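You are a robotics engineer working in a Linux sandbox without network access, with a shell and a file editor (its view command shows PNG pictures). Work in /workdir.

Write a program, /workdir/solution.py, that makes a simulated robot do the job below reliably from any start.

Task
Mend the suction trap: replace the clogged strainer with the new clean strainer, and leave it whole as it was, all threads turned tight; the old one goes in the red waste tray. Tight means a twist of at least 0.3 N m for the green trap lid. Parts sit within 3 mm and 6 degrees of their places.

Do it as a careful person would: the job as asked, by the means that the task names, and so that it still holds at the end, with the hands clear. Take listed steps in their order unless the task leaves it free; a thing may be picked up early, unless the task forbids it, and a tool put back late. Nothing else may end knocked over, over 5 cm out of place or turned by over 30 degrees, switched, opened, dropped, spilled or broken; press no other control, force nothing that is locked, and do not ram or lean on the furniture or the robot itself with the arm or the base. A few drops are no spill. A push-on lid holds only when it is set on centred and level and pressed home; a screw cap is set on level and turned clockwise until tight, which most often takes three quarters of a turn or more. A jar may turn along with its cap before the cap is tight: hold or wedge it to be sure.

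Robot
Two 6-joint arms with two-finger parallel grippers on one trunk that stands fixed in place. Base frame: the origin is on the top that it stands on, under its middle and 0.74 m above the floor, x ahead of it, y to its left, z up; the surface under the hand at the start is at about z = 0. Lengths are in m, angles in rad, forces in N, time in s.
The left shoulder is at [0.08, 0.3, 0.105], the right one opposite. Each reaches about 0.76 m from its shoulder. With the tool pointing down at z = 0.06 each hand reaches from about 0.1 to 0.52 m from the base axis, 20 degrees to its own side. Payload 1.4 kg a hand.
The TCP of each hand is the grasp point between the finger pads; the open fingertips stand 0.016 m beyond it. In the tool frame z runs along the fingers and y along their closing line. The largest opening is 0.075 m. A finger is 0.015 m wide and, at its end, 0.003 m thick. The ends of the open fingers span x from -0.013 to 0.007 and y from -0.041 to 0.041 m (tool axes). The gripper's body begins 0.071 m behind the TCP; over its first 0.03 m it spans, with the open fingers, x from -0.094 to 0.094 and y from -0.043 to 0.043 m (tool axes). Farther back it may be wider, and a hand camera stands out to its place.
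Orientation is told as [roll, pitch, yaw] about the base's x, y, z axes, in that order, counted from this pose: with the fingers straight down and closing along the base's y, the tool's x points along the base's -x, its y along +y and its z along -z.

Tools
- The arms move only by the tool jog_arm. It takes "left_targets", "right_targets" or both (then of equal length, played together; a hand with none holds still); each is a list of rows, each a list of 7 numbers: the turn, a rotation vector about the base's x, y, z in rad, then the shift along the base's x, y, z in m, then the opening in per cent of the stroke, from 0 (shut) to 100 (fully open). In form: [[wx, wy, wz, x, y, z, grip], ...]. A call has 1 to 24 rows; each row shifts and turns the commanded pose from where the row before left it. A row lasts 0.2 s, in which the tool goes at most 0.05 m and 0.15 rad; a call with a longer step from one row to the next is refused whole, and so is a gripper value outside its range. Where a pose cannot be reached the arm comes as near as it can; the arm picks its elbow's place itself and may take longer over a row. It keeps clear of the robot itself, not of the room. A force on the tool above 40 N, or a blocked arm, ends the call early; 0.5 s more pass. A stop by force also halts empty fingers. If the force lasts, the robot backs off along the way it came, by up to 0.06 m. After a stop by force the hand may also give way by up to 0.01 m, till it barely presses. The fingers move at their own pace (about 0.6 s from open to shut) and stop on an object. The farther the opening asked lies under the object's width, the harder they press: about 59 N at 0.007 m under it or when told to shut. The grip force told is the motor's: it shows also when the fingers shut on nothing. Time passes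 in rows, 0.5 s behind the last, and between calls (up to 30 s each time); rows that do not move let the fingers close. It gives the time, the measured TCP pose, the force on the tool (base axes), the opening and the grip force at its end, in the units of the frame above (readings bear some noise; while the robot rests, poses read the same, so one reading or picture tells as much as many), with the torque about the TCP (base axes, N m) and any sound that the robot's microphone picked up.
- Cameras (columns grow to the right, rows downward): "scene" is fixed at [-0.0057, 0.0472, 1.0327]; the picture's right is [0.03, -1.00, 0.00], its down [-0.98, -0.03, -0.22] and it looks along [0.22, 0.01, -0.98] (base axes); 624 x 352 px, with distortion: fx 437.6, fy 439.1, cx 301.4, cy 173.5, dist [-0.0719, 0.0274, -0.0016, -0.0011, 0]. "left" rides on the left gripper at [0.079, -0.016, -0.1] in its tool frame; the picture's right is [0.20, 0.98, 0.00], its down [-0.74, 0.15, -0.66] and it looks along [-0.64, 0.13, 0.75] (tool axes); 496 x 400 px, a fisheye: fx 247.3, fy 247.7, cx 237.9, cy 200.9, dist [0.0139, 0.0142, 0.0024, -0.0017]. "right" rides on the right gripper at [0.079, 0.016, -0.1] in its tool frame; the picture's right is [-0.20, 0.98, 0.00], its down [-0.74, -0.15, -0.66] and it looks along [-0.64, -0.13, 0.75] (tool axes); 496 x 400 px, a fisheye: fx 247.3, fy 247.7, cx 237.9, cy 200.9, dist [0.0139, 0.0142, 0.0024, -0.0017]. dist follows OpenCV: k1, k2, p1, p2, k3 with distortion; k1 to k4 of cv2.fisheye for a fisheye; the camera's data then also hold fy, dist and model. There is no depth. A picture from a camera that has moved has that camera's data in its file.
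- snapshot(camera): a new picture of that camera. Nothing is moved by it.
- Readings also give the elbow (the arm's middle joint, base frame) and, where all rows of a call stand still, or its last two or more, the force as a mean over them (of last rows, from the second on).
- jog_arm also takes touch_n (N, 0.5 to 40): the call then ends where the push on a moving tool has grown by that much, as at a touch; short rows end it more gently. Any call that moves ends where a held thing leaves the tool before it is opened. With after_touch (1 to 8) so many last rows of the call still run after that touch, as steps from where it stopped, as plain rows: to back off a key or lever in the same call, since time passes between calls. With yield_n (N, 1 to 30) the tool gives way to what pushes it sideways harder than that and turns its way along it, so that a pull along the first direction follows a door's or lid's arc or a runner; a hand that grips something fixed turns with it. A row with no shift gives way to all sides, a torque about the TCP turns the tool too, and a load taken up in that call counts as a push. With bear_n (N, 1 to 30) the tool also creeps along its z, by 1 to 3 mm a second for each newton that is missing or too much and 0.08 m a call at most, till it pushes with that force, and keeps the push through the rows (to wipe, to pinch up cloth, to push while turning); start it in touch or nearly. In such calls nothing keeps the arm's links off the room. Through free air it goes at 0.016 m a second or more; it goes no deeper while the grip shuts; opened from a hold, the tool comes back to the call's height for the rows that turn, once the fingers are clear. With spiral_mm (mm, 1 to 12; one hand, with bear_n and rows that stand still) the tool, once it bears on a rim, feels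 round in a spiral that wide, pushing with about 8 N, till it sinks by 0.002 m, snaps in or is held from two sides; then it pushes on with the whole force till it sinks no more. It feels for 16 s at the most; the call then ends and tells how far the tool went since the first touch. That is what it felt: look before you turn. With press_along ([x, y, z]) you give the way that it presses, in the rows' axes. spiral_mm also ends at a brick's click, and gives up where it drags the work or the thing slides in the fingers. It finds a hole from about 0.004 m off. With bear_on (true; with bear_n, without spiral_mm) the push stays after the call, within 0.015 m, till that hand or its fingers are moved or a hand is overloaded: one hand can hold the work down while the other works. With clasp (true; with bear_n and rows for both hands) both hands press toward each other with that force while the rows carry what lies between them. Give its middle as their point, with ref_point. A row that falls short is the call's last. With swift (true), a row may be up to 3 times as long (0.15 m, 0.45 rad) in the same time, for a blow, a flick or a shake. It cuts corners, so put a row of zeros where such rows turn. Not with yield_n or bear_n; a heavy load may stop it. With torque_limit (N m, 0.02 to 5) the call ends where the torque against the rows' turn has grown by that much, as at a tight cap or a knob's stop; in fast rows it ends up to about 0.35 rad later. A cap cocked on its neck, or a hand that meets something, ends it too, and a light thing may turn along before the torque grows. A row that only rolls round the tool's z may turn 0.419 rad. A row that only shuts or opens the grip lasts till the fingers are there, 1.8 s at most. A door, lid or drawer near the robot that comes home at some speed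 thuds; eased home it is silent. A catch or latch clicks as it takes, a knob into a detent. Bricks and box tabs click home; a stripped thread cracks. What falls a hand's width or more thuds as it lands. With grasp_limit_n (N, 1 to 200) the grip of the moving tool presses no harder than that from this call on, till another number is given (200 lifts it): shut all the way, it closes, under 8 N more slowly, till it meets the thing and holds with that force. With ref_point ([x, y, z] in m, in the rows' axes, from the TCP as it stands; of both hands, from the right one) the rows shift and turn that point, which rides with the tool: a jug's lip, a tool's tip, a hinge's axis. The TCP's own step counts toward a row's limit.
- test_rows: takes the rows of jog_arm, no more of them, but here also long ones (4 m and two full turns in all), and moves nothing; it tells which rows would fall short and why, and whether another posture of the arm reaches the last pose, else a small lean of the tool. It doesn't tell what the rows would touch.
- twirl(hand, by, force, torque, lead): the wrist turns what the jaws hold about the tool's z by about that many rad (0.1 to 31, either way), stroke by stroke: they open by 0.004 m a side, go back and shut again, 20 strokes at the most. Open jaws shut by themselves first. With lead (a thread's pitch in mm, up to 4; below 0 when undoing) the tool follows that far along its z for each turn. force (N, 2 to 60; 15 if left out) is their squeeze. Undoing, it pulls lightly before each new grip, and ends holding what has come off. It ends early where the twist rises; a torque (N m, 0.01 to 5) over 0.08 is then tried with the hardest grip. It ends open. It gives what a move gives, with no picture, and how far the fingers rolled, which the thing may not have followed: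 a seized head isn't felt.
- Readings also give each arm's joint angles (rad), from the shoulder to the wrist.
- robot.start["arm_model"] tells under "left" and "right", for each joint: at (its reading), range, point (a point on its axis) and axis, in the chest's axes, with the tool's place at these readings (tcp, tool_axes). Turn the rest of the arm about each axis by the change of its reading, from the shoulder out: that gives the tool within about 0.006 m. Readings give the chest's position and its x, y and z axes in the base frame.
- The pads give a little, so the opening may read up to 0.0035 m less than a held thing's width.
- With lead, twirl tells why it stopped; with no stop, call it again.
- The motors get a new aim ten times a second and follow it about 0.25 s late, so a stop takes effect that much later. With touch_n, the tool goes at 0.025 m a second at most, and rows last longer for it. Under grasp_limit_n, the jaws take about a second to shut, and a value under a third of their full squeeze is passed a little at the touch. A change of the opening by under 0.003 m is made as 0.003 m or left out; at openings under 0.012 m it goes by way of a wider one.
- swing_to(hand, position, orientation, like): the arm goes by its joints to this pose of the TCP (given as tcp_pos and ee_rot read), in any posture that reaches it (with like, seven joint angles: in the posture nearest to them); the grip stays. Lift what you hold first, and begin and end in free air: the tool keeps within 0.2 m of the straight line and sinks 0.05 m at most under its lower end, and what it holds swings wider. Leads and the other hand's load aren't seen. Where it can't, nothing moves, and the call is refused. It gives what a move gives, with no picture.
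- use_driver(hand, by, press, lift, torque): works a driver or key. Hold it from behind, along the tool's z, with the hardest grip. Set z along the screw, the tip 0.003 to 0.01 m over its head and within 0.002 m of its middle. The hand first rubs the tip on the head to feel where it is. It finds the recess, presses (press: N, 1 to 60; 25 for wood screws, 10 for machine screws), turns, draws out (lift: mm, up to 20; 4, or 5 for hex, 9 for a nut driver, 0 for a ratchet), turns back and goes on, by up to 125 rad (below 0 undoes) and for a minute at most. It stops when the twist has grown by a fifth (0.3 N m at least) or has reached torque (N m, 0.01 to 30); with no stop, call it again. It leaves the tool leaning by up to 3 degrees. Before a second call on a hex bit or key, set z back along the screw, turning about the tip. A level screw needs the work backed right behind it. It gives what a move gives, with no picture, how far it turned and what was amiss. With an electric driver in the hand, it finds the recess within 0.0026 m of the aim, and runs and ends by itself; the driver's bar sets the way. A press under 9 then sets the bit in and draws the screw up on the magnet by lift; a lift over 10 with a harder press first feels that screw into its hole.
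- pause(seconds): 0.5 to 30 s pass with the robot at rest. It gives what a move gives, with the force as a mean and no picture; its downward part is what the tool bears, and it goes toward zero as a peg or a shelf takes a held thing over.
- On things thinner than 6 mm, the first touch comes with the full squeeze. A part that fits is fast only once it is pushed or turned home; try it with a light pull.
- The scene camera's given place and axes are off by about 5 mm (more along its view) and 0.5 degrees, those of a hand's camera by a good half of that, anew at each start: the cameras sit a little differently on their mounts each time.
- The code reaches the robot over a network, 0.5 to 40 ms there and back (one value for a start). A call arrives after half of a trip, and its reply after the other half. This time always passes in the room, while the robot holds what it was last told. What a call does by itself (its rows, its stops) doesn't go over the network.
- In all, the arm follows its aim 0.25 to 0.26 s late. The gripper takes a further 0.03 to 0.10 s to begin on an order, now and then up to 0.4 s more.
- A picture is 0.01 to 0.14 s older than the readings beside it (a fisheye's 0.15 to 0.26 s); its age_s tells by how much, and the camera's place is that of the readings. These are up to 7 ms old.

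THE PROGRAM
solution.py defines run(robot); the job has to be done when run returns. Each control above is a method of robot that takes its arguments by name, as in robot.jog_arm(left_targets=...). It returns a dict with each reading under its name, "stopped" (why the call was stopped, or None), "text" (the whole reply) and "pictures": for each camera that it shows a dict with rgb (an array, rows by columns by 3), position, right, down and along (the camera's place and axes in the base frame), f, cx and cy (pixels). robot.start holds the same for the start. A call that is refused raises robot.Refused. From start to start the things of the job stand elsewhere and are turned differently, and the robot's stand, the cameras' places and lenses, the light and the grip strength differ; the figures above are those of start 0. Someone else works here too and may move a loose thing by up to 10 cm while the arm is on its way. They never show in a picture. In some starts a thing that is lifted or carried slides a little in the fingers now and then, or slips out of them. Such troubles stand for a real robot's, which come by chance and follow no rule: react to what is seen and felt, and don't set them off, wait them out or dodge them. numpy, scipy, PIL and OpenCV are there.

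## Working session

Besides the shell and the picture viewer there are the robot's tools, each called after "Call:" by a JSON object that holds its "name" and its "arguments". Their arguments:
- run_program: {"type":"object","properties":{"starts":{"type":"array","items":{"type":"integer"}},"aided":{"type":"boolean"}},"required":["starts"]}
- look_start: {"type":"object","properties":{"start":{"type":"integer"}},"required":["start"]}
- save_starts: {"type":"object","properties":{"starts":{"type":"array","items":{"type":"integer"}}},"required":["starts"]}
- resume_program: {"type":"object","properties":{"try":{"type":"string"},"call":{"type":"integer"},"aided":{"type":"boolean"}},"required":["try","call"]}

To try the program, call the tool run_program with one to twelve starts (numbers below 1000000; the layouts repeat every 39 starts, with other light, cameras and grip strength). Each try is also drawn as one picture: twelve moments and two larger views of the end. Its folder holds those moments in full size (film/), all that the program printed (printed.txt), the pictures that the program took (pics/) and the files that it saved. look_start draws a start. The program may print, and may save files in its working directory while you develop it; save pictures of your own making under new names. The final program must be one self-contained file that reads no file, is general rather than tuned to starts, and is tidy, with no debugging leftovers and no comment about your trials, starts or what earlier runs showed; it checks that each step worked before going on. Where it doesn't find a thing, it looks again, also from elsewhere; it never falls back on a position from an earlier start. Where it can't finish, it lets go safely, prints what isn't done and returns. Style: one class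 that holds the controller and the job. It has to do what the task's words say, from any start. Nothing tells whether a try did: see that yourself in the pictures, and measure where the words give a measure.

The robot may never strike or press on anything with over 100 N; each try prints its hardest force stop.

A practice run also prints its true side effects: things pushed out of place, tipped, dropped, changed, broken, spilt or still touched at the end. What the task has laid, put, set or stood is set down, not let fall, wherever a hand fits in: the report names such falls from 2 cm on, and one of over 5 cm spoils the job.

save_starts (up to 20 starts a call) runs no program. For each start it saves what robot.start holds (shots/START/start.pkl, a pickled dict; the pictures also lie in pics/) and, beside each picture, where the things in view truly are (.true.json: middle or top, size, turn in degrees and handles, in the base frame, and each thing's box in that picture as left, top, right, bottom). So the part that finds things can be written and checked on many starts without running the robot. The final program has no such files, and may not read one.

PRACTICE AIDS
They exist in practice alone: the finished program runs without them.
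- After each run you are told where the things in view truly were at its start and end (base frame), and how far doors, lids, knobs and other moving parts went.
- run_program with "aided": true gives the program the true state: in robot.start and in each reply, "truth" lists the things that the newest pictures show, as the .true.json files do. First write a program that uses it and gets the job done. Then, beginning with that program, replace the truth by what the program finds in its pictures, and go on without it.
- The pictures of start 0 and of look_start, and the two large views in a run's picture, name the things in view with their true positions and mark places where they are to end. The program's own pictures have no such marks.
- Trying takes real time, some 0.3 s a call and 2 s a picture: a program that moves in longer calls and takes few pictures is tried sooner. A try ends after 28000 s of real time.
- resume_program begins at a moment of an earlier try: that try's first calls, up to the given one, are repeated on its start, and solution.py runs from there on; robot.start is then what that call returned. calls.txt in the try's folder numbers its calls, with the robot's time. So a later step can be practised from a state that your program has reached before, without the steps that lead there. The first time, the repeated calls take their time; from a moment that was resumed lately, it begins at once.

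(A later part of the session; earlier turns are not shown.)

```bash
cd /workdir && cat src/g_job.py
```

```text
    # ------------------------------------------------------------ planning a move

    def target(self, name, kind):
        """Where a part's foot is to be set in the trap or in the tray."""
        height = 0.004 if kind == TRAY else THINGS[name].seat + THREAD_ANGLE * THREAD_LEAD * (name == LID)
        return frame(self.standing[kind][:3, 3] * [1, 1, 0] + height * UP)

    def over_mouth(self, arm, yaw, height):
        """The tool's pose when its load enters a close fit: the trap's neck, or what sticks out of it."""
        centre, guide = self.standing[TRAP][:3, 3], PARTS[PARTS.index(arm.load) - 1]
        if height > THINGS[TRAP].height and guide in self.fitted:
            centre = 0.25 * centre + 0.75 * carry(self.pose_of(guide), THINGS[guide].height * UP)
        return upright((*centre[:2], height), yaw) @ inverse(arm.hold)

    def parking_spots(self, name, near, more_room=0.0):
        """Roomy spots of bare table for a part with their costs, the best first."""
        bare = self.seen_bare & (self.chart(self.arms[0], (name,), arms=False) < 0.001)
        room = CELL * cv2.distanceTransform(bare.astype(np.uint8), cv2.DIST_L2, 5) - THINGS[name].radius
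        reach = np.min([np.linalg.norm(CELLS - arm.geometry.points[0, :2], axis=2) for arm in self.arms], 0)
        cost = np.linalg.norm(CELLS - near[:2], axis=2) + 5 * np.maximum(0.04 + more_room - room, 0)
        cost += 2 * np.maximum(0.2 - np.minimum(reach, np.linalg.norm(CELLS, axis=2)), 0)
        cost[(room < 0.003) | (reach > 0.46) | (CELLS[..., 0] < 0.03)] = np.inf
        spots = []
        while len(spots) < 12 and np.isfinite(cost.min()):
            cell = np.unravel_index(cost.argmin(), cost.shape)
            spots.append((frame((*CELLS[cell], 0)), 4 * cost[cell]))
            cost[np.linalg.norm(CELLS - CELLS[cell], axis=2) < 0.05] = np.inf
        return spots

    def fresh_grips(self, name, toppled=False):
        """The ways to grip a part. After setbacks chance has a say, so that another way gets tried."""
        part = THINGS[name]
        if toppled:
            ways = [(width, side * aside, height, np.radians(lean), 0.5 * number)
                    for number, (width, aside, height, leans) in enumerate(part.pinches)
                    for lean in leans for side in ((1, -1) if aside else (1,))]
        else:
            ways = [(part.handle, 0, part.grip, lean, lean) for lean in LEANS]
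        return [Record(arm=arm, width=width, hold=inverse(frame((0, aside, 0)) @ leaning(height, lean)),
                       cost=cost + number + self.chance.uniform(0, 0.3 * min(self.setbacks, 4)))
                for number, arm in enumerate(self.arms) for width, aside, height, lean, cost in ways]

    def stances(self, name, kind, pose, grips, rest=np.eye(4), turns=TURNS):
        """The best stance at a place for each of some grips; the part is to have the pose 'rest' there."""
        sites = {arm.side: self.site(arm, name, kind, pose) for arm in {id(g.arm): g.arm for g in grips}.values()}
        return [self.stance(grip.arm, grip.hold @ inverse(rest), grip.width + SPARE, sites[grip.arm.side], turns)
                for grip in grips]

    @staticmethod
    def cheapest(grips, starts, ends, **details):
        return min((Record(cost=grip.cost + start.cost + end.cost, grip=grip, start=start, end=end, **details)
                    for grip, start, end in zip(grips, starts, ends)), key=lambda plan: plan.cost)

    def plan_move(self, name, kind):
        """Choose the arm and the grip that bring a part to a place, or else to a spot on its way there."""
        pose, holder = self.pose_of(name), self.holder(name)
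        if holder:
            grips, starts = [Record(arm=holder, width=holder.grasp, hold=holder.hold, cost=0)], [Record(cost=0)]
        else:
            grips = self.fresh_grips(name, tilt_of(pose) > TOPPLED)
            starts = self.stances(name, TRAP if name in self.fitted else TABLE, pose, grips)
        askew = tilt_of(inverse(holder.hold) @ frame(turn=TOOL_DOWN)) > 1 if holder else tilt_of(pose) > TOPPLED
        plans = [] if askew else self.upright_plans(name, kind, grips, starts)
        if min((plan.cost for plan in plans), default=np.inf) > 8:
            plans += self.righting_plans(name, grips, starts)
        best = min(plans, key=lambda plan: plan.cost, default=None)
        if not best or best.cost > 30:
            raise RuntimeError(f'there is no way to bring the {name} to the {kind}')
        return best

    def upright_plans(self, name, kind, grips, starts):
        """Plans that set a part down upright: at its place, or on a spot from which a new grip gets it there."""
        plans, near, fresh = [], self.pose_of(name)[:3, 3], self.fresh_grips(name)
        if kind != TABLE:
            goal = self.target(name, kind)
            plans.append(self.cheapest(grips, starts, self.stances(name, kind, goal, grips),
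                                       kind=kind, goal=goal, rest=np.eye(4)))
            if plans[0].cost < 2:
                return plans
            near, ends = (near + goal[:3, 3]) / 2, self.stances(name, kind, goal, fresh)
        for spot, cost in self.parking_spots(name, near):
            plans.append(self.cheapest(grips, starts, self.stances(name, TABLE, spot, grips),
                                       kind=TABLE, goal=spot, rest=np.eye(4)))
            if kind != TABLE:
                cost += self.cheapest(fresh, self.stances(name, TABLE, spot, fresh), ends).cost
            plans[-1].cost += cost
        return plans

    def righting_plans(self, name, grips, starts):
        """Plans that set a part down so that it settles upright, or else lay it crosswise for a better grip."""
        part, plans = THINGS[name], []
        usable = sorted((k for k, start in enumerate(starts) if start.cost < 20), key=lambda k: starts[k].cost)[:10]
        grips, starts = [grips[k] for k in usable], [starts[k] for k in usable]
        ends = [(tilt, TURNS, 2 * abs(tilt)) for tilt in np.linspace(-1, 1, 7) * part.rights_itself]
        ends += [(part.rests[0], CROSSWISE, 9), (-part.rests[0], CROSSWISE + np.pi, 9)]
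        for spot, cost in self.parking_spots(name, self.pose_of(name)[:3, 3], 0.03)[:4 * bool(usable)]:
            for tilt, turns, trouble in ends:
                rest = resting(name, tilt)
                plans.append(self.cheapest(grips, starts, self.stances(name, TABLE, spot, grips, rest, turns),
                                           kind=TABLE, goal=spot, rest=rest))
                plans[-1].cost += 0.5 * cost + trouble
        return plans

    # ------------------------------------------------------------ taking and leaving parts

    def grip_pose(self, name, yaw, hold):
        """The tool's pose for a grip with a yaw about the part's axis. A slight tilt is only a blur."""
        pose, handle = self.pose_of(name), THINGS[name].grip * UP
        if tilt_of(pose) < 0.12:
            pose = frame(carry(pose, handle) - handle)
        return axial(pose, yaw) @ inverse(hold)

    def hover(self, name):
        """How far over its grip the tool has to be for the fingertips to clear a part."""
        return THINGS[name].height - THINGS[name].grip + 0.038

    def close_in(self, name, grip, yaw):
        """Bring the open fingers to a grip, looking at the part from some way off and again from there."""
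        arm, toppled = grip.arm, tilt_of(self.pose_of(name)) > TOPPLED
        hover = 0.1 if toppled else self.hover(name)
        self.make_way(arm, self.pose_of(name)[:3, 3])
        self.set_opening(arm, grip.width + SPARE)
        planned = self.grip_pose(name, yaw, grip.hold)
        self.travel(arm, backed(planned, hover, toppled))
        self.check(self.look(arm), name)
        pose = self.grip_pose(name, yaw, grip.hold)
        if self.differs(planned, pose, 0.025, 0.2):
            raise RuntimeError(f'the {name} is elsewhere than planned')
        self.settle(arm, backed(pose, 0.05 if toppled else hover - 0.012, toppled), 0.002)
        if toppled:
            self.check(self.look(arm), name)
            pose = self.grip_pose(name, yaw, grip.hold)
            self.settle(arm, backed(pose, 0.04, toppled), 0.002)
        self.straight(arm, backed(pose, 0.002, toppled))
        self.centre_on(name, grip, yaw)

    def centre_on(self, name, grip, yaw):
        planned = self.grip_pose(name, yaw, grip.hold)
        self.check(self.look(grip.arm), name)
        if self.differs(planned, self.grip_pose(name, yaw, grip.hold), 0.01, 0.25):
            raise RuntimeError(f'the {name} is not between the fingers')
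        self.settle(grip.arm, self.grip_pose(name, yaw, grip.hold))

    def squeeze(self, name, grip):
        grip.arm.grasp = grip.width
        self.set_opening(grip.arm, 0, grasp_limit_n=THINGS[name].squeeze)
        if not self.grips(grip.arm):
            raise RuntimeError(f'the fingers have missed the {name}')

    @staticmethod
    def grips(arm):
        return abs(arm.width - arm.grasp + 0.001) < min(0.005, 0.6 * arm.grasp)

    def let_go(self, arm):
        self.relax(arm)
        self.set_opening(arm, arm.grasp + 0.022)

    def take(self, name, plan):
        """Grip a part, lift it clear, and see how it sits in the fingers."""
        grip, arm, in_trap = plan.grip, plan.grip.arm, name in self.fitted
        self.close_in(name, grip, plan.start.yaw)
        self.squeeze(name, grip)
        start, pose = self.tool(arm), self.pose_of(name)
        miss = inverse(start) @ self.grip_pose(name, plan.start.yaw, grip.hold)
        miss[1, 3] = 0
        if in_trap and name == LID:
            self.straight(arm, raised(start, 0.011), free=False)
            if self.tool(arm)[2, 3] < start[2, 3] + 0.005:
                self.straight(arm, start, free=False)
                self.screwed_on = 2.0
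                raise RuntimeError('the lid is still on its thread')
        self.forget(name)
        self.astray.pop(name, None)
        self.seen_bare |= np.linalg.norm(CELLS - middle_of(name, pose)[:2], axis=2) < THINGS[name].radius + 0.02
        arm.load, arm.hold = name, miss @ grip.hold
        lift = max(THINGS[name].entry - lowest(name, pose), 0) + 0.012 if in_trap else 0.03
        self.straight(arm, raised(start, lift), free=False)
        self.check_load(self.look(arm))

    def check_load(self, view):
        if not self.grips(view.arm) or not self.see_load(view):
            raise RuntimeError(f'the {view.arm.load} is not seen in the fingers')

    def sink(self, arm, low, height):
        """Lower the load to a height over its place, and tell how far above that it has stayed."""
        self.straight(arm, raised(low, height), free=False)
        return carry(self.tool(arm), arm.hold[:3, 3])[2] - carry(low, arm.hold[:3, 3])[2] - height

    def insert(self, arm, yaw):
        """Lower the load into the trap through its close fits; where one catches it, look again and try beside."""
        name = arm.load
        mouths = np.array(THINGS[name].mouths)
        stage, misses = 0, np.zeros(len(mouths), int)
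        while stage < len(mouths):
            if self.enter(arm, yaw, mouths[stage], misses[stage]):
                stage += 1
                continue
            stage = np.sum(mouths[:-1] > self.pose_of(name)[2, 3] + 0.004)
            misses[stage] += 1
            self.straight(arm, raised(self.over_mouth(arm, yaw, mouths[stage]), 0.006), free=False)
            view = self.look(arm)
            self.check_load(view)
            self.check(view, TRAP)
            if misses.sum() > 8:
                raise RuntimeError(f'the {name} does not go in')
        self.sink(arm, axial(self.target(name, TRAP), yaw) @ inverse(arm.hold), -0.002)

    def enter(self, arm, yaw, height, misses):
        """Sink step by step into the close fit at a height, and tell whether the load has gone in."""
        name = arm.load
        depth = height - self.target(name, TRAP)[2, 3] if height == THINGS[name].mouths[-1] else 0.008
        centred = self.over_mouth(arm, yaw, height)
        aside = frame(upright((0, 0, 0), 2.4 * misses)[:3, 0] * 0.0008 * np.sqrt(misses)) @ centred
        if self.pose_of(name)[2, 3] > height + 0.002:
            self.settle(arm, raised(aside, 0.0045), 0.0006)
        return all(self.sink(arm, aside if deep < 0.02 else centred, -deep) < 0.0045
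                   for deep in np.linspace(min(0.008, depth), depth, int(depth / 0.013) + 1))

    def set_down(self, arm, low):
        """Lower the load until the table or the tray bears it."""
        self.straight(arm, raised(low, 0.006))
        for depth in np.arange(0.004, 0.025, 0.004):
            if self.sink(arm, low, -depth) > 0.003:
                break

    def leave(self, name, plan):
        """Carry the load to a place, set it down there, and look at it."""
        arm, kind, low = plan.grip.arm, plan.kind, plan.end.pose
        goal, rise = plan.goal, self.site(arm, name, kind, plan.goal).rise
        self.make_way(arm, goal[:3, 3])
        self.travel(arm, raised(low, rise))
        for _ in range(3):
            view = self.look(arm)
            self.check_load(view)
            if kind == TABLE:
                self.check_spot(view, goal[:3, 3], THINGS[name].radius + 0.005)
            else:
                self.check(view, kind)
                goal = self.target(name, kind)
            low, before = axial(goal, plan.end.yaw) @ plan.rest @ inverse(arm.hold), low
            if self.differs(plan.end.pose, low, 0.025, 0.15):
                raise RuntimeError(f'the {name} needs another way to the {kind}')
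            if not self.differs(before, low, 0.0015 if kind == TRAP else 0.006, 0.02 if kind == TRAP else 0.06):
                break
            self.settle(arm, raised(low, rise - 0.006), 0.0015)
        if kind == TRAP:
            self.insert(arm, plan.end.yaw)
        else:
            self.set_down(arm, low)
        pose = self.pose_of(name)
        self.let_go(arm)
        arm.load = None
        self.note(name, pose if tilt_of(plan.rest) else frame(pose[:3, 3]))
        self.rise(arm, 0.07 if tilt_of(plan.rest) else self.hover(name))
        if tilt_of(plan.rest):
            self.lose(name)
        else:
            self.check(self.look(arm), name)

    def is_at(self, name, kind):
        if kind == TRAP:
            pose = self.fitted.get(name)
            return pose is not None and pose[2, 3] < self.target(name, TRAP)[2, 3] + 0.005 and tilt_of(pose) < 0.07
        return name in self.standing and self.in_tray(name, self.standing[name])

    def move(self, name, kind):
        """Bring a part to the trap, the tray or a free spot on the table, or at least nearer to it."""
        if not self.holder(name):
            self.take(name, self.plan_move(name, kind))
        self.leave(name, self.plan_move(name, kind))

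    # ------------------------------------------------------------ the thread

    def plan_stroke(self):
        """The arm, the lean and the range of yaws for the longest turn of the lid in one grip."""
        part, best = THINGS[LID], None
        points = hand_points(part.handle + SPARE)
        points = points[points[:, 2] < -0.02]
        foot = self.standing[TRAP][:3, 3] + part.seat * UP
        for number, arm in enumerate(self.arms):
            heights = self.site(arm, LID, TRAP, frame(foot)).heights
            yaws = np.arctan2(*(foot - arm.geometry.points[0])[1::-1]) + np.radians(np.arange(-90, 91, 10))
            for lean in LEANS[:5]:
                fine = []
                for yaw in yaws:
                    low = upright(foot, yaw) @ leaning(part.grip, lean)
                    joints = [self.solve(arm, raised(low, height), 0.07) for height in (-0.004, 0.016)]
                    fine.append(all(j is not None and self.clearance(arm, j, heights, points) > 0.015 for j in joints))
                for first, after in np.flatnonzero(np.diff(np.r_[0, fine, 0])).reshape(-1, 2):
                    score = min(yaws[after - 1] - yaws[first], 2.6) - 3 * lean - number
                    if not best or score > best.score:
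                        best = Record(score=score, arm=arm, width=part.handle, hold=inverse(leaning(part.grip, lean)),
                                      low=yaws[first], high=yaws[after - 1])
        if not best or best.high - best.low < 0.5:
            raise RuntimeError('there is no room to turn the lid')
        return best

    def helix(self, start, first, last, press=0.0):
        """Tool poses that turn the gripped lid along its thread, counter-clockwise for positive angles."""
        centre = self.standing[TRAP][:3, 3]
        return [raised(swung(start, centre, angle * UP), angle * THREAD_LEAD - press)
                for angle in np.linspace(first, last, int(abs(last - first) / 0.05) + 2)[1:]]

    def grip_lid(self, stroke, yaw):
        """Grip the lid's knob at the yaw where a stroke begins."""
        arm, middle = stroke.arm, (stroke.low + stroke.high) / 2
        if self.differs(self.tool(arm), self.grip_pose(LID, 0, stroke.hold), 0.012):
            grips = [grip for grip in self.fresh_grips(LID) if grip.arm is arm]
            plan = self.cheapest(grips, *[self.stances(LID, TRAP, self.pose_of(LID), grips)] * 2)
            self.close_in(LID, plan.grip, plan.start.yaw)
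        now = middle + wrapped(yaw_of(self.tool(arm) @ frame(turn=TOOL_DOWN)) - middle)
        now = np.clip(now, stroke.low, stroke.high)
        self.straight(arm, raised(self.grip_pose(LID, now, stroke.hold), 0.007))
        self.follow(arm, [raised(self.grip_pose(LID, angle, stroke.hold), 0.007)
                          for angle in np.linspace(now, yaw, int(abs(yaw - now) / 0.05) + 2)], 1.0)
        self.centre_on(LID, stroke, yaw)
        self.squeeze(LID, stroke)
        return self.tool(arm)

    def end_stroke(self, arm, start, angle):
        """Let go of the lid and count how far it has been turned."""
        self.screwed_on -= angle + wrapped(yaw_of(self.tool(arm) @ inverse(start)) - angle)
        height = THINGS[LID].seat + THREAD_LEAD * np.clip(THREAD_ANGLE - self.screwed_on, 0, THREAD_ANGLE)
        self.fitted[LID] = frame(height * UP)
        self.let_go(arm)

    def unscrew(self):
        """Turn the lid counter-clockwise to the end of its thread and a little beyond."""
        stroke = self.plan_stroke()
        arm = stroke.arm
        while self.screwed_on > -0.5:
            angle = min(stroke.high - stroke.low, self.screwed_on + 0.6)
            start = self.grip_lid(stroke, (stroke.low + stroke.high - angle) / 2)
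            self.follow(arm, self.helix(start, 0, angle), 0.7, free=False)
            self.end_stroke(arm, start, angle)
        self.screwed_on = 0.0
        self.rise(arm, self.hover(LID))

    def screw_on(self):
        """Turn the lid clockwise, a little at a time, until it resists with the wanted twist."""
        stroke, twists = self.plan_stroke(), []
        arm = stroke.arm

        def enough():
            return np.mean([0, *twists][-2:]) > TIGHT or len(twists) > 17

        while not enough():
            if self.screwed_on > 2 * THREAD_ANGLE:
                return self.reseat_lid()
            start, angle = self.grip_lid(stroke, stroke.high), 0.0
            while angle < stroke.high - stroke.low - 0.1 and not enough():
                step = 0.04 if twists else 0.15
                self.follow(arm, self.helix(start, -angle, -angle - step, 0.004 + 0.003 * self.setbacks), free=False)
                angle += step
                twists = twists + [arm.twist] if arm.twist > 0.27 else []
            self.end_stroke(arm, start, -angle)
        self.rise(arm, self.hover(LID))
        self.check(self.look(arm), LID)
        if self.fitted[LID][2, 3] > THINGS[LID].seat + 0.003 or tilt_of(self.fitted[LID]) > 0.07:
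            return self.reseat_lid()
        if max(twists) < 0.8 * TIGHT:
            raise RuntimeError('the lid turns on without coming tight')
        self.tight = True

    def reseat_lid(self):
        """Take off a lid that has not found its thread, and set it on anew."""
        self.screwed_on = min(self.screwed_on, THREAD_ANGLE)
        self.unscrew()
        self.move(LID, TRAP)

    # ------------------------------------------------------------ the job

    def survey(self):
        """Find the trap, the clean strainer and the tray, and calibrate the working arm on the trap."""
        for arm in (None, *self.arms):
            view = self.look(arm)
            for name in (TRAP, CLEAN, TRAY):
                if name not in self.standing:
                    self.see(view, name)
        if TRAP not in self.standing:
            self.find(TRAP)
        arm = self.plan_stroke().arm
        self.withdraw(arm)
        self.look()
        for turn in (0, -0.8, 0.8):
            if self.hover_near(arm, self.standing[TRAP][:3, 3], 0.18, (turn,)):
                view = self.look(arm)
                if self.see_trap(view):
                    self.see(view, CLEAN)
                    self.see(view, TRAY)

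    def review(self):
        """Notice from above what has been moved, unless a hand has just seen better, and look for what is missing."""
        if not self.setbacks:
            view = self.look()
            for name in (TRAY, *PARTS):
                if name in self.standing and name not in self.astray:
                    self.see(view, name)
        for name in THINGS:
            if self.pose_of(name) is None:
                search = self.find_astray if name in self.astray else self.find
                search(name)

    def still_to_do(self):
        return [(name, kind) for name, kind in zip(PARTS, (TRAY, TRAP, TRAP, TRAP)) if not self.is_at(name, kind)]

    def advance(self):
        """Do the next step that the state of the things calls for."""
        self.review()
        if not self.still_to_do():
            return self.screw_on()
        name, kind = self.still_to_do()[0]
        if name in self.fitted or kind == TRAP:
            for cover in PARTS[max(PARTS.index(name), 1) + 1:]:
                if cover in self.fitted:
                    name, kind = cover, TABLE
        for arm in self.arms:
            if arm.load not in (None, name):
                name, kind = arm.load, TABLE
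        if name == LID and self.screwed_on:
            return self.unscrew()
        self.move(name, kind)

    def recover(self):
        """After a setback: notice a lost load, open the fingers unless they carry something, and rise."""
        for arm in self.arms:
            if arm.load and not self.grips(arm):
                self.lose(arm.load)
                arm.load = None
            if not arm.load and not arm.opening:
                self.set_opening(arm, arm.width + 0.022)
            height = self.tool(arm)[2, 3]
            if arm.used and height < 0.16:
                self.rise(arm, 0.17 - height)

    def attempt(self, step, *arguments):
        try:
            step(*arguments)
        except (RuntimeError, self.robot.Refused) as setback:
            print(f'Setback: {setback}.')
            return False
        return True

    def unload(self, arm):
        """Put the load down on whatever lies under it."""
        pose = self.tool(arm)
        for depth in np.arange(0.008, lowest(arm.load, self.pose_of(arm.load)) + 0.02, 0.008):
            if self.sink(arm, pose, -depth) > 0.006:
                break
        self.lose(arm.load)
        self.let_go(arm)
        arm.load = None

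    def finish(self):
        """Empty the hands, take them away, and tell what is left undone."""
        for arm in self.arms:
            if arm.load and not self.attempt(self.move, arm.load, TABLE) and arm.load:
                self.attempt(self.unload, arm)
            self.attempt(self.recover)
            if arm.used:
                self.attempt(self.withdraw, arm)
        for name, kind in self.still_to_do():
            print(f'Not done: the {name} is not in its place in the {kind}.')
        print('The trap is mended.' if self.tight else 'Not done: the lid is not turned tight on the mended trap.')

    def mend(self):
        if not self.attempt(self.survey):
            self.attempt(self.recover)
        for _ in range(50):
            if self.attempt(self.advance):
                self.setbacks = 0
            else:
                self.setbacks += 1
                self.attempt(self.recover)
            if self.tight or self.setbacks > 7:
                break
        self.finish()


def run(robot):
    TrapMender(robot).mend()
```

```bash
cd /workdir && cat devwrap.py dropper.py mk.sh lg.sh brief.sh story.sh res.py ed.py; cat t31.py
```

```text
# ---- practice-only instrumentation
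import pickle as _pk, time as _tm, traceback as _tb, copy as _cp
_LOG=[]; _ST=Record(truth={},clock=0,calls=0,depth=0,m=None,pics=0,reply=None)
_TN={TRAP:'suction trap',TRAY:'red waste tray',LID:'green trap lid',BAFFLE:'blue baffle',OLD:'clogged strainer',CLEAN:'clean strainer'}
def _v(x,k=1000,n=1): return '['+' '.join(f'{k*a:.{n}f}' for a in np.ravel(x))+']'
def _log(*a): _LOG.append(f'{_ST.calls:4d} {_ST.clock:6.1f} '+' '*_ST.depth+' '.join(str(x) for x in a))
class _Spy:
    def __init__(s,r): s._r=r; s.start=r.start; s.Refused=r.Refused
    def __getattr__(s,n):
        def f(**k):
            _ST.calls+=1
            try: o=getattr(s._r,n)(**k)
            except s.Refused as e: _log('REFUSED',n,str(e)[:200]); raise
            if n=='snapshot':
                _ST.truth={t['name']:t for t in o.get('truth',[]) if 'centre' in t}; _ST.pics+=1; _log('PIC',k['camera'])
            else:
                _ST.clock=o.get('clock',_ST.clock); _ST.reply=o
                ex=[l for l in o['text'].split('\n') if l and not l.startswith(('left_','right_','chest','clock')) and 'joints allow' not in l and not l.startswith('stop')]
                ex=[e for e in ex if not e.startswith('stops so far')]
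                if ex or o['stopped']: _log('TEXT',o['stopped'],[e[:160] for e in ex if not e.startswith('stopped in')])
            return o
        return f
def _true(name):
    t=_ST.truth.get(_TN[name])
    return None if t is None else np.array(t['centre'])
def _cmp(m,name):
    p=m.pose_of(name); t=_true(name)
    if p is None: return '-'
    c=carry(p,THINGS[name].height/2*UP); out='at '+_v(p[:3,3],1000,0)+f' tilt {np.degrees(tilt_of(p)):.1f}'
    if t is not None:
        out+=' err '+_v(c-t)+f" ttilt {_ST.truth[_TN[name]]['tilt']}"
        if name!=TRAP and _true(TRAP) is not None and TRAP in m.standing: out+=' rel '+_v(c-t-(m.standing[TRAP][:3,3]+.049*UP-_true(TRAP)))
        if name==TRAP: out+=f" yaw {np.degrees(yaw_of(p)):.1f}/{_ST.truth[_TN[name]]['yaw']}"
    return out
def _force(arm):
    o=_ST.reply; return 'F'+_v(o[arm.side+'_wrist_force'],1,0)+' M'+_v(o[arm.side+'_moment'],1,2) if o else ''
def _wrap(name,after=None,before=None):
    if not hasattr(TrapMender,name): return
    f=getattr(TrapMender,name)
    def g(m,*a,**k):
        _ST.m=m
        if before: _log(name,before(m,*a,**k)); _ST.depth+=1
        try: r=f(m,*a,**k)
        except RuntimeError as e:
            if before: _log('!!',name,e)
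            raise
        finally:
            if before: _ST.depth-=1
        t=after(m,r,*a,**k) if after else None
        if t is not None: _log(name,t)
        return r
    setattr(TrapMender,name,g)
_names=lambda m,*a,**k:' '.join(x if isinstance(x,str) else getattr(x,'side','') for x in a if isinstance(x,(str,Record)))
for _n in('survey','unscrew','screw_on','move','take','leave','find','find_astray','insert','enter','unload','recover','withdraw','set_upright'): _wrap(_n,before=_names)
_ex=examine
def examine(*a,**k):
    r=_ex(*a,**k); _ST.fits.append('x' if r is None else f'{r.share:.2f}/{r.region.match:.2f}/{r.region.sight:.2f}'); return r
_ST.fits=[]
def _fits():
    s=sorted(set(_ST.fits),key=lambda x:x.replace('x','0'))[-2:]+([f'({len(_ST.fits)})'] if len(_ST.fits)>1 else []); _ST.fits=[]; return ' '.join(s)
_wrap('see_trap',lambda m,r,v,*a,**k:f'{r} {_fits()} '+_cmp(m,TRAP))
_wrap('see',lambda m,r,v,n:None if n==TRAP else f'{n} {r} {_fits()} '+_cmp(m,n))
_wrap('see_astray',lambda m,r,v,n:f'{n} {r} {_fits()} '+_cmp(m,n))
_wrap('see_load',lambda m,r,v:f'{r} {_fits()} '+_cmp(m,v.arm.load)+' grip '+_v(carry(v.arm.hold,THINGS[v.arm.load].grip*UP))+' axis '+_v(v.arm.hold[:2,2],57.3))
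_wrap('settle',lambda m,r,arm,goal,*a:_v(gap(m.tool(arm),goal)))
_wrap('travel',lambda m,r,arm,goal:arm.side+' to '+_v(goal[:3,3],1000,0)+' miss '+_v(gap(m.tool(arm),goal))+' room '+_v(getattr(_ST,'room',0)))
_wrap('sink',lambda m,r,arm,low,h:f'{1000*h:.0f} above {1000*r:.1f} xy '+_v((carry(m.tool(arm),arm.hold[:3,3])-carry(low,arm.hold[:3,3]))[:2])+' '+_force(arm))
_wrap('squeeze',lambda m,r,n,g:f'{g.arm.width} '+_force(g.arm)+' '+str(_ST.reply[g.arm.side+'_grasp_force']))
_wrap('plan_move',lambda m,r,*a:f'{r.grip.arm.side} w {r.grip.width} lean {np.degrees(np.arctan2(-r.grip.hold[0,2],-r.grip.hold[2,2])):.0f} rest {np.degrees(tilt_of(r.rest)):.0f} cost {r.cost:.2f} {r.kind} '+_v(r.goal[:3,3],1000,0))
_wrap('see_fitted',lambda m,r,v,n:f'{n} {r} {_fits()} '+_cmp(m,n)+' in '+_v(m.fitted.get(n,np.eye(4))[:3,3]))
_wrap('plan_stroke',lambda m,r,*a:f'{r.arm.side} lean {np.degrees(np.arctan2(-r.hold[0,2],-r.hold[2,2])):.0f} {r.low:.2f} {r.high:.2f}')
_fo=TrapMender.follow
def _follow(m,arm,poses,pace=0.5,free=True):
    _fo(m,arm,poses,pace,free)
    import sys
    if sys._getframe(1).f_code.co_name not in('straight','grip_lid'): _log('follow',f'yaw {yaw_of(m.tool(arm)@frame(turn=TOOL_DOWN)):.3f}',_v(gap(m.tool(arm),poses[-1])),_force(arm))
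TrapMender.follow=_follow
_cl=TrapMender.play
def _play(m,arm,path,pace=1.0,free=True):
    import sys
    b=sys._getframe(1).f_locals.get('best')
    if b is not None and hasattr(b,'room'): _ST.room=[b.room[0],b.room.min(),b.room[-1]]
    return _cl(m,arm,path,pace,free)
TrapMender.play=_play
_lk=TrapMender.look
def _look(m,arm=None):
    import os; os.makedirs('st',exist_ok=True)
    _pk.dump({k:v for k,v in vars(m).items() if k not in('robot','survey')}|{'seen_bare':np.packbits(m.seen_bare)},open(f'st/{_ST.calls+1}.pkl','wb'))
    return _lk(m,arm)
TrapMender.look=_look
_run=run
def run(robot):
    t=_tm.process_time()
    try: _run(_Spy(robot))
    except BaseException: e=_tb.format_exc(); _log(e); print(e[-300:])
    if _ST.m:
        for a in _ST.m.arms: _log(a.side,'errors',_v(a.errors),'lag',_v(a.lag.T))
    print('calls',_ST.calls,'pics',_ST.pics,'clock',_ST.clock,'cpu %.0f'%(_tm.process_time()-t))
    open('log.txt','w').write('\n'.join(_LOG)+'\n')

_play0=TrapMender.play
_DR=Record(rng=None,n=0)
def _dplay(m,arm,path,pace=1.0,free=True):
    import sys
    if _DR.rng is None: _DR.rng=np.random.default_rng(int(abs(m.arms[0].home.sum())*1e4)+SEED)
    caller=[sys._getframe(k).f_code.co_name for k in (1,2)]
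    if 'travel' in caller and arm.load and _DR.n<2 and _DR.rng.random()<0.4:
        _DR.n+=1; k=int(len(path)*_DR.rng.uniform(.25,.85))+1
        _play0(m,arm,path[:k],pace,free)
        _log('DROP',arm.load,_v(m.pose_of(arm.load)[:3,3],1000,0))
        m.set_opening(arm,arm.grasp+0.012); m.set_opening(arm,0)
        raise RuntimeError('dropped')
    return _play0(m,arm,path,pace,free)
TrapMender.play=_dplay
SEED=1
#!/bin/bash
# mk.sh [dev] [extra file]
cd /workdir; cat src/[a-z]_*.py > solution.py
[ "$1" = dev ] && cat $2 devwrap.py </dev/null >> solution.py
python3 -c "import solution" && wc -l solution.py
#!/bin/bash
# lg.sh run from to [pattern-to-drop]
grep -v "PIC\|^  File\|^    \S\|^     *[~^]${4:+\|$4}" /workdir/runs/$1*/log.txt | awk -v a=${2:-0} -v b=${3:-9999} '$1>=a && $1<=b' | cut -c1-${W:-175}
#!/bin/bash
# brief.sh RUN : per-start digest
for d in /workdir/runs/$1_start*; do echo "== $(basename $d) trap err: $(grep 'see_trap True' $d/log.txt | sed -n '1p;2p;$p' | grep -o 'err \[[^]]*\]' | tr '\n' ' ') arms: $(grep -o 'plan_move [lr]' $d/log.txt | cut -c11 | tr -d '\n')"
grep "room \[[^]]*-[0-9][0-9]" $d/log.txt | sed 's/miss \[[^]]*\]//' | cut -c1-110; grep "!! take\|!! leave\|!! unscrew\|!! screw_on\|!! find\|!! survey\|TEXT\|REFUSED\|Traceback" $d/log.txt | cut -c1-150
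grep "insert\|sink\|leave" $d/log.txt | awk '/leave/{on=0} /insert/{printf " | "; on=1} on&&/sink/{printf "%s:%.0f ", $4, $6}'; echo; done
#!/bin/bash
for d in /workdir/runs/$1*; do echo "== $(basename $d)"; grep "DROP\|see_astray\|plan_move\|!! take\|!! leave\|!! unscrew\|!! screw_on\|!! find\|TEXT\|REFUSED\|Error\|room \[[^]]*-[0-9][0-9]" $d/log.txt | sed 's/miss \[[^]]*\]//; s/ rel \[.*//; s/ err \[.*ttilt/ tt/; s/plan_move/P/; s/left //; s/[0-9.]*\/[0-9.]*\/[0-9.]* //g' | awk -v a=${2:-0} -v b=${3:-9999} '$1>=a && $1<=b {$2=""; k=$3 $4 $5 $6 $(NF-3); if($3=="P"&&p=="P"&&last==$(NF-3)){p="";next}; p=$3; last=$(NF-3); print}' | cut -c1-120; done
# res.py RUN PICCALL 'code using m'  -> dev solution that resumes at call PICCALL-1
import sys,glob,base64,subprocess,textwrap
d=glob.glob(f'/workdir/runs/{sys.argv[1]}*')[0]; b=base64.b64encode(open(f'{d}/st/{sys.argv[2]}.pkl','rb').read()).decode()
open('/workdir/extra.py','w').write(f'''
def run(robot):
    import pickle,base64
    m=TrapMender.__new__(TrapMender); m.__dict__.update(pickle.loads(base64.b64decode("{b}"))); m.robot=robot
    m.seen_bare=np.unpackbits(m.seen_bare)[:CELLS[...,0].size].reshape(CELLS.shape[:2]).astype(bool)
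    _ST.calls={int(sys.argv[2])-1}; _ST.m=m
'''+textwrap.indent(sys.argv[3],'    ')+'\n')
subprocess.run(['/workdir/mk.sh','dev','extra.py']); print('resume',d.split('/')[-1],int(sys.argv[2])-1)
import sys
def sub(f,a,b,n=1):
    p='/workdir/src/'+[x for x in __import__('os').listdir('/workdir/src') if x.startswith(f+'_')][0]; s=open(p).read()
    assert s.count(a)>=1 and (n==0 or s.count(a)==n),(f,s.count(a),a[:80]); open(p,'w').write(s.replace(a,b))
def method(f,name,new):
    """replace a whole method/function"""
    import re,os
    p='/workdir/src/'+[x for x in os.listdir('/workdir/src') if x.startswith(f+'_')][0]; s=open(p).read()
    m=re.search(r'^( *)(@staticmethod\n *)?def '+name+r'\(',s,re.M); assert m,name; ind=len(m.group(1))
    lines=s[m.start():].split('\n'); k=2 if m.group(2) else 1
    while k<len(lines) and (not lines[k].strip() or len(lines[k])-len(lines[k].lstrip())>ind): k+=1
    while not lines[k-1].strip(): k-=1
    rest=lines[k:]
    if not new.strip():
        while rest and not rest[0].strip(): rest=rest[1:]
        open(p,'w').write(s[:m.start()]+'\n'.join(rest)); return
    open(p,'w').write(s[:m.start()]+new.strip('\n')+'\n'+'\n'.join(rest))
from replay import *
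import time,sys
m,v=restore('021_start3',273)
for a in m.arms: a.grasp=0; a.used=True; a.nominal=a.geometry; a.home=a.joints
m.scene_shift=np.zeros(3)
CROSSWISE=CROSSWISE[:0]
for name in (LID,BAFFLE,CLEAN):
  for tilt in THINGS[name].rests:
    for xy in ((.25,.65),(.2,.55),(.22,.36)):
      out=[]; t=time.time()
      for yaw in np.arange(7 if tilt<3 else 1)*np.pi/6:
        m.forget(name); m.standing[name]=frame((*xy,0))@resting(name,tilt,yaw+np.arctan2(xy[1]-.3,xy[0]-.06))
        try: p=m.plan_move(name,TRAP); out.append('%14s'%('%d/%.0f/%.0f/%.1f'%(p.grip.width*1000,np.degrees(np.arctan2(-p.grip.hold[0,2],-p.grip.hold[2,2])),np.degrees(tilt_of(p.rest)),p.cost)))
        except RuntimeError: out.append('%14s'%'--')
      print(name[:5],tilt,'r%.2f'%np.hypot(xy[0]-.06,xy[1]-.3),*out,'%.1fs'%((time.time()-t)/len(out)))
  m.forget(name)
```

```bash
cd /workdir && cp -r src src_v4 && ./mk.sh dev
```

```text
1893 solution.py
```

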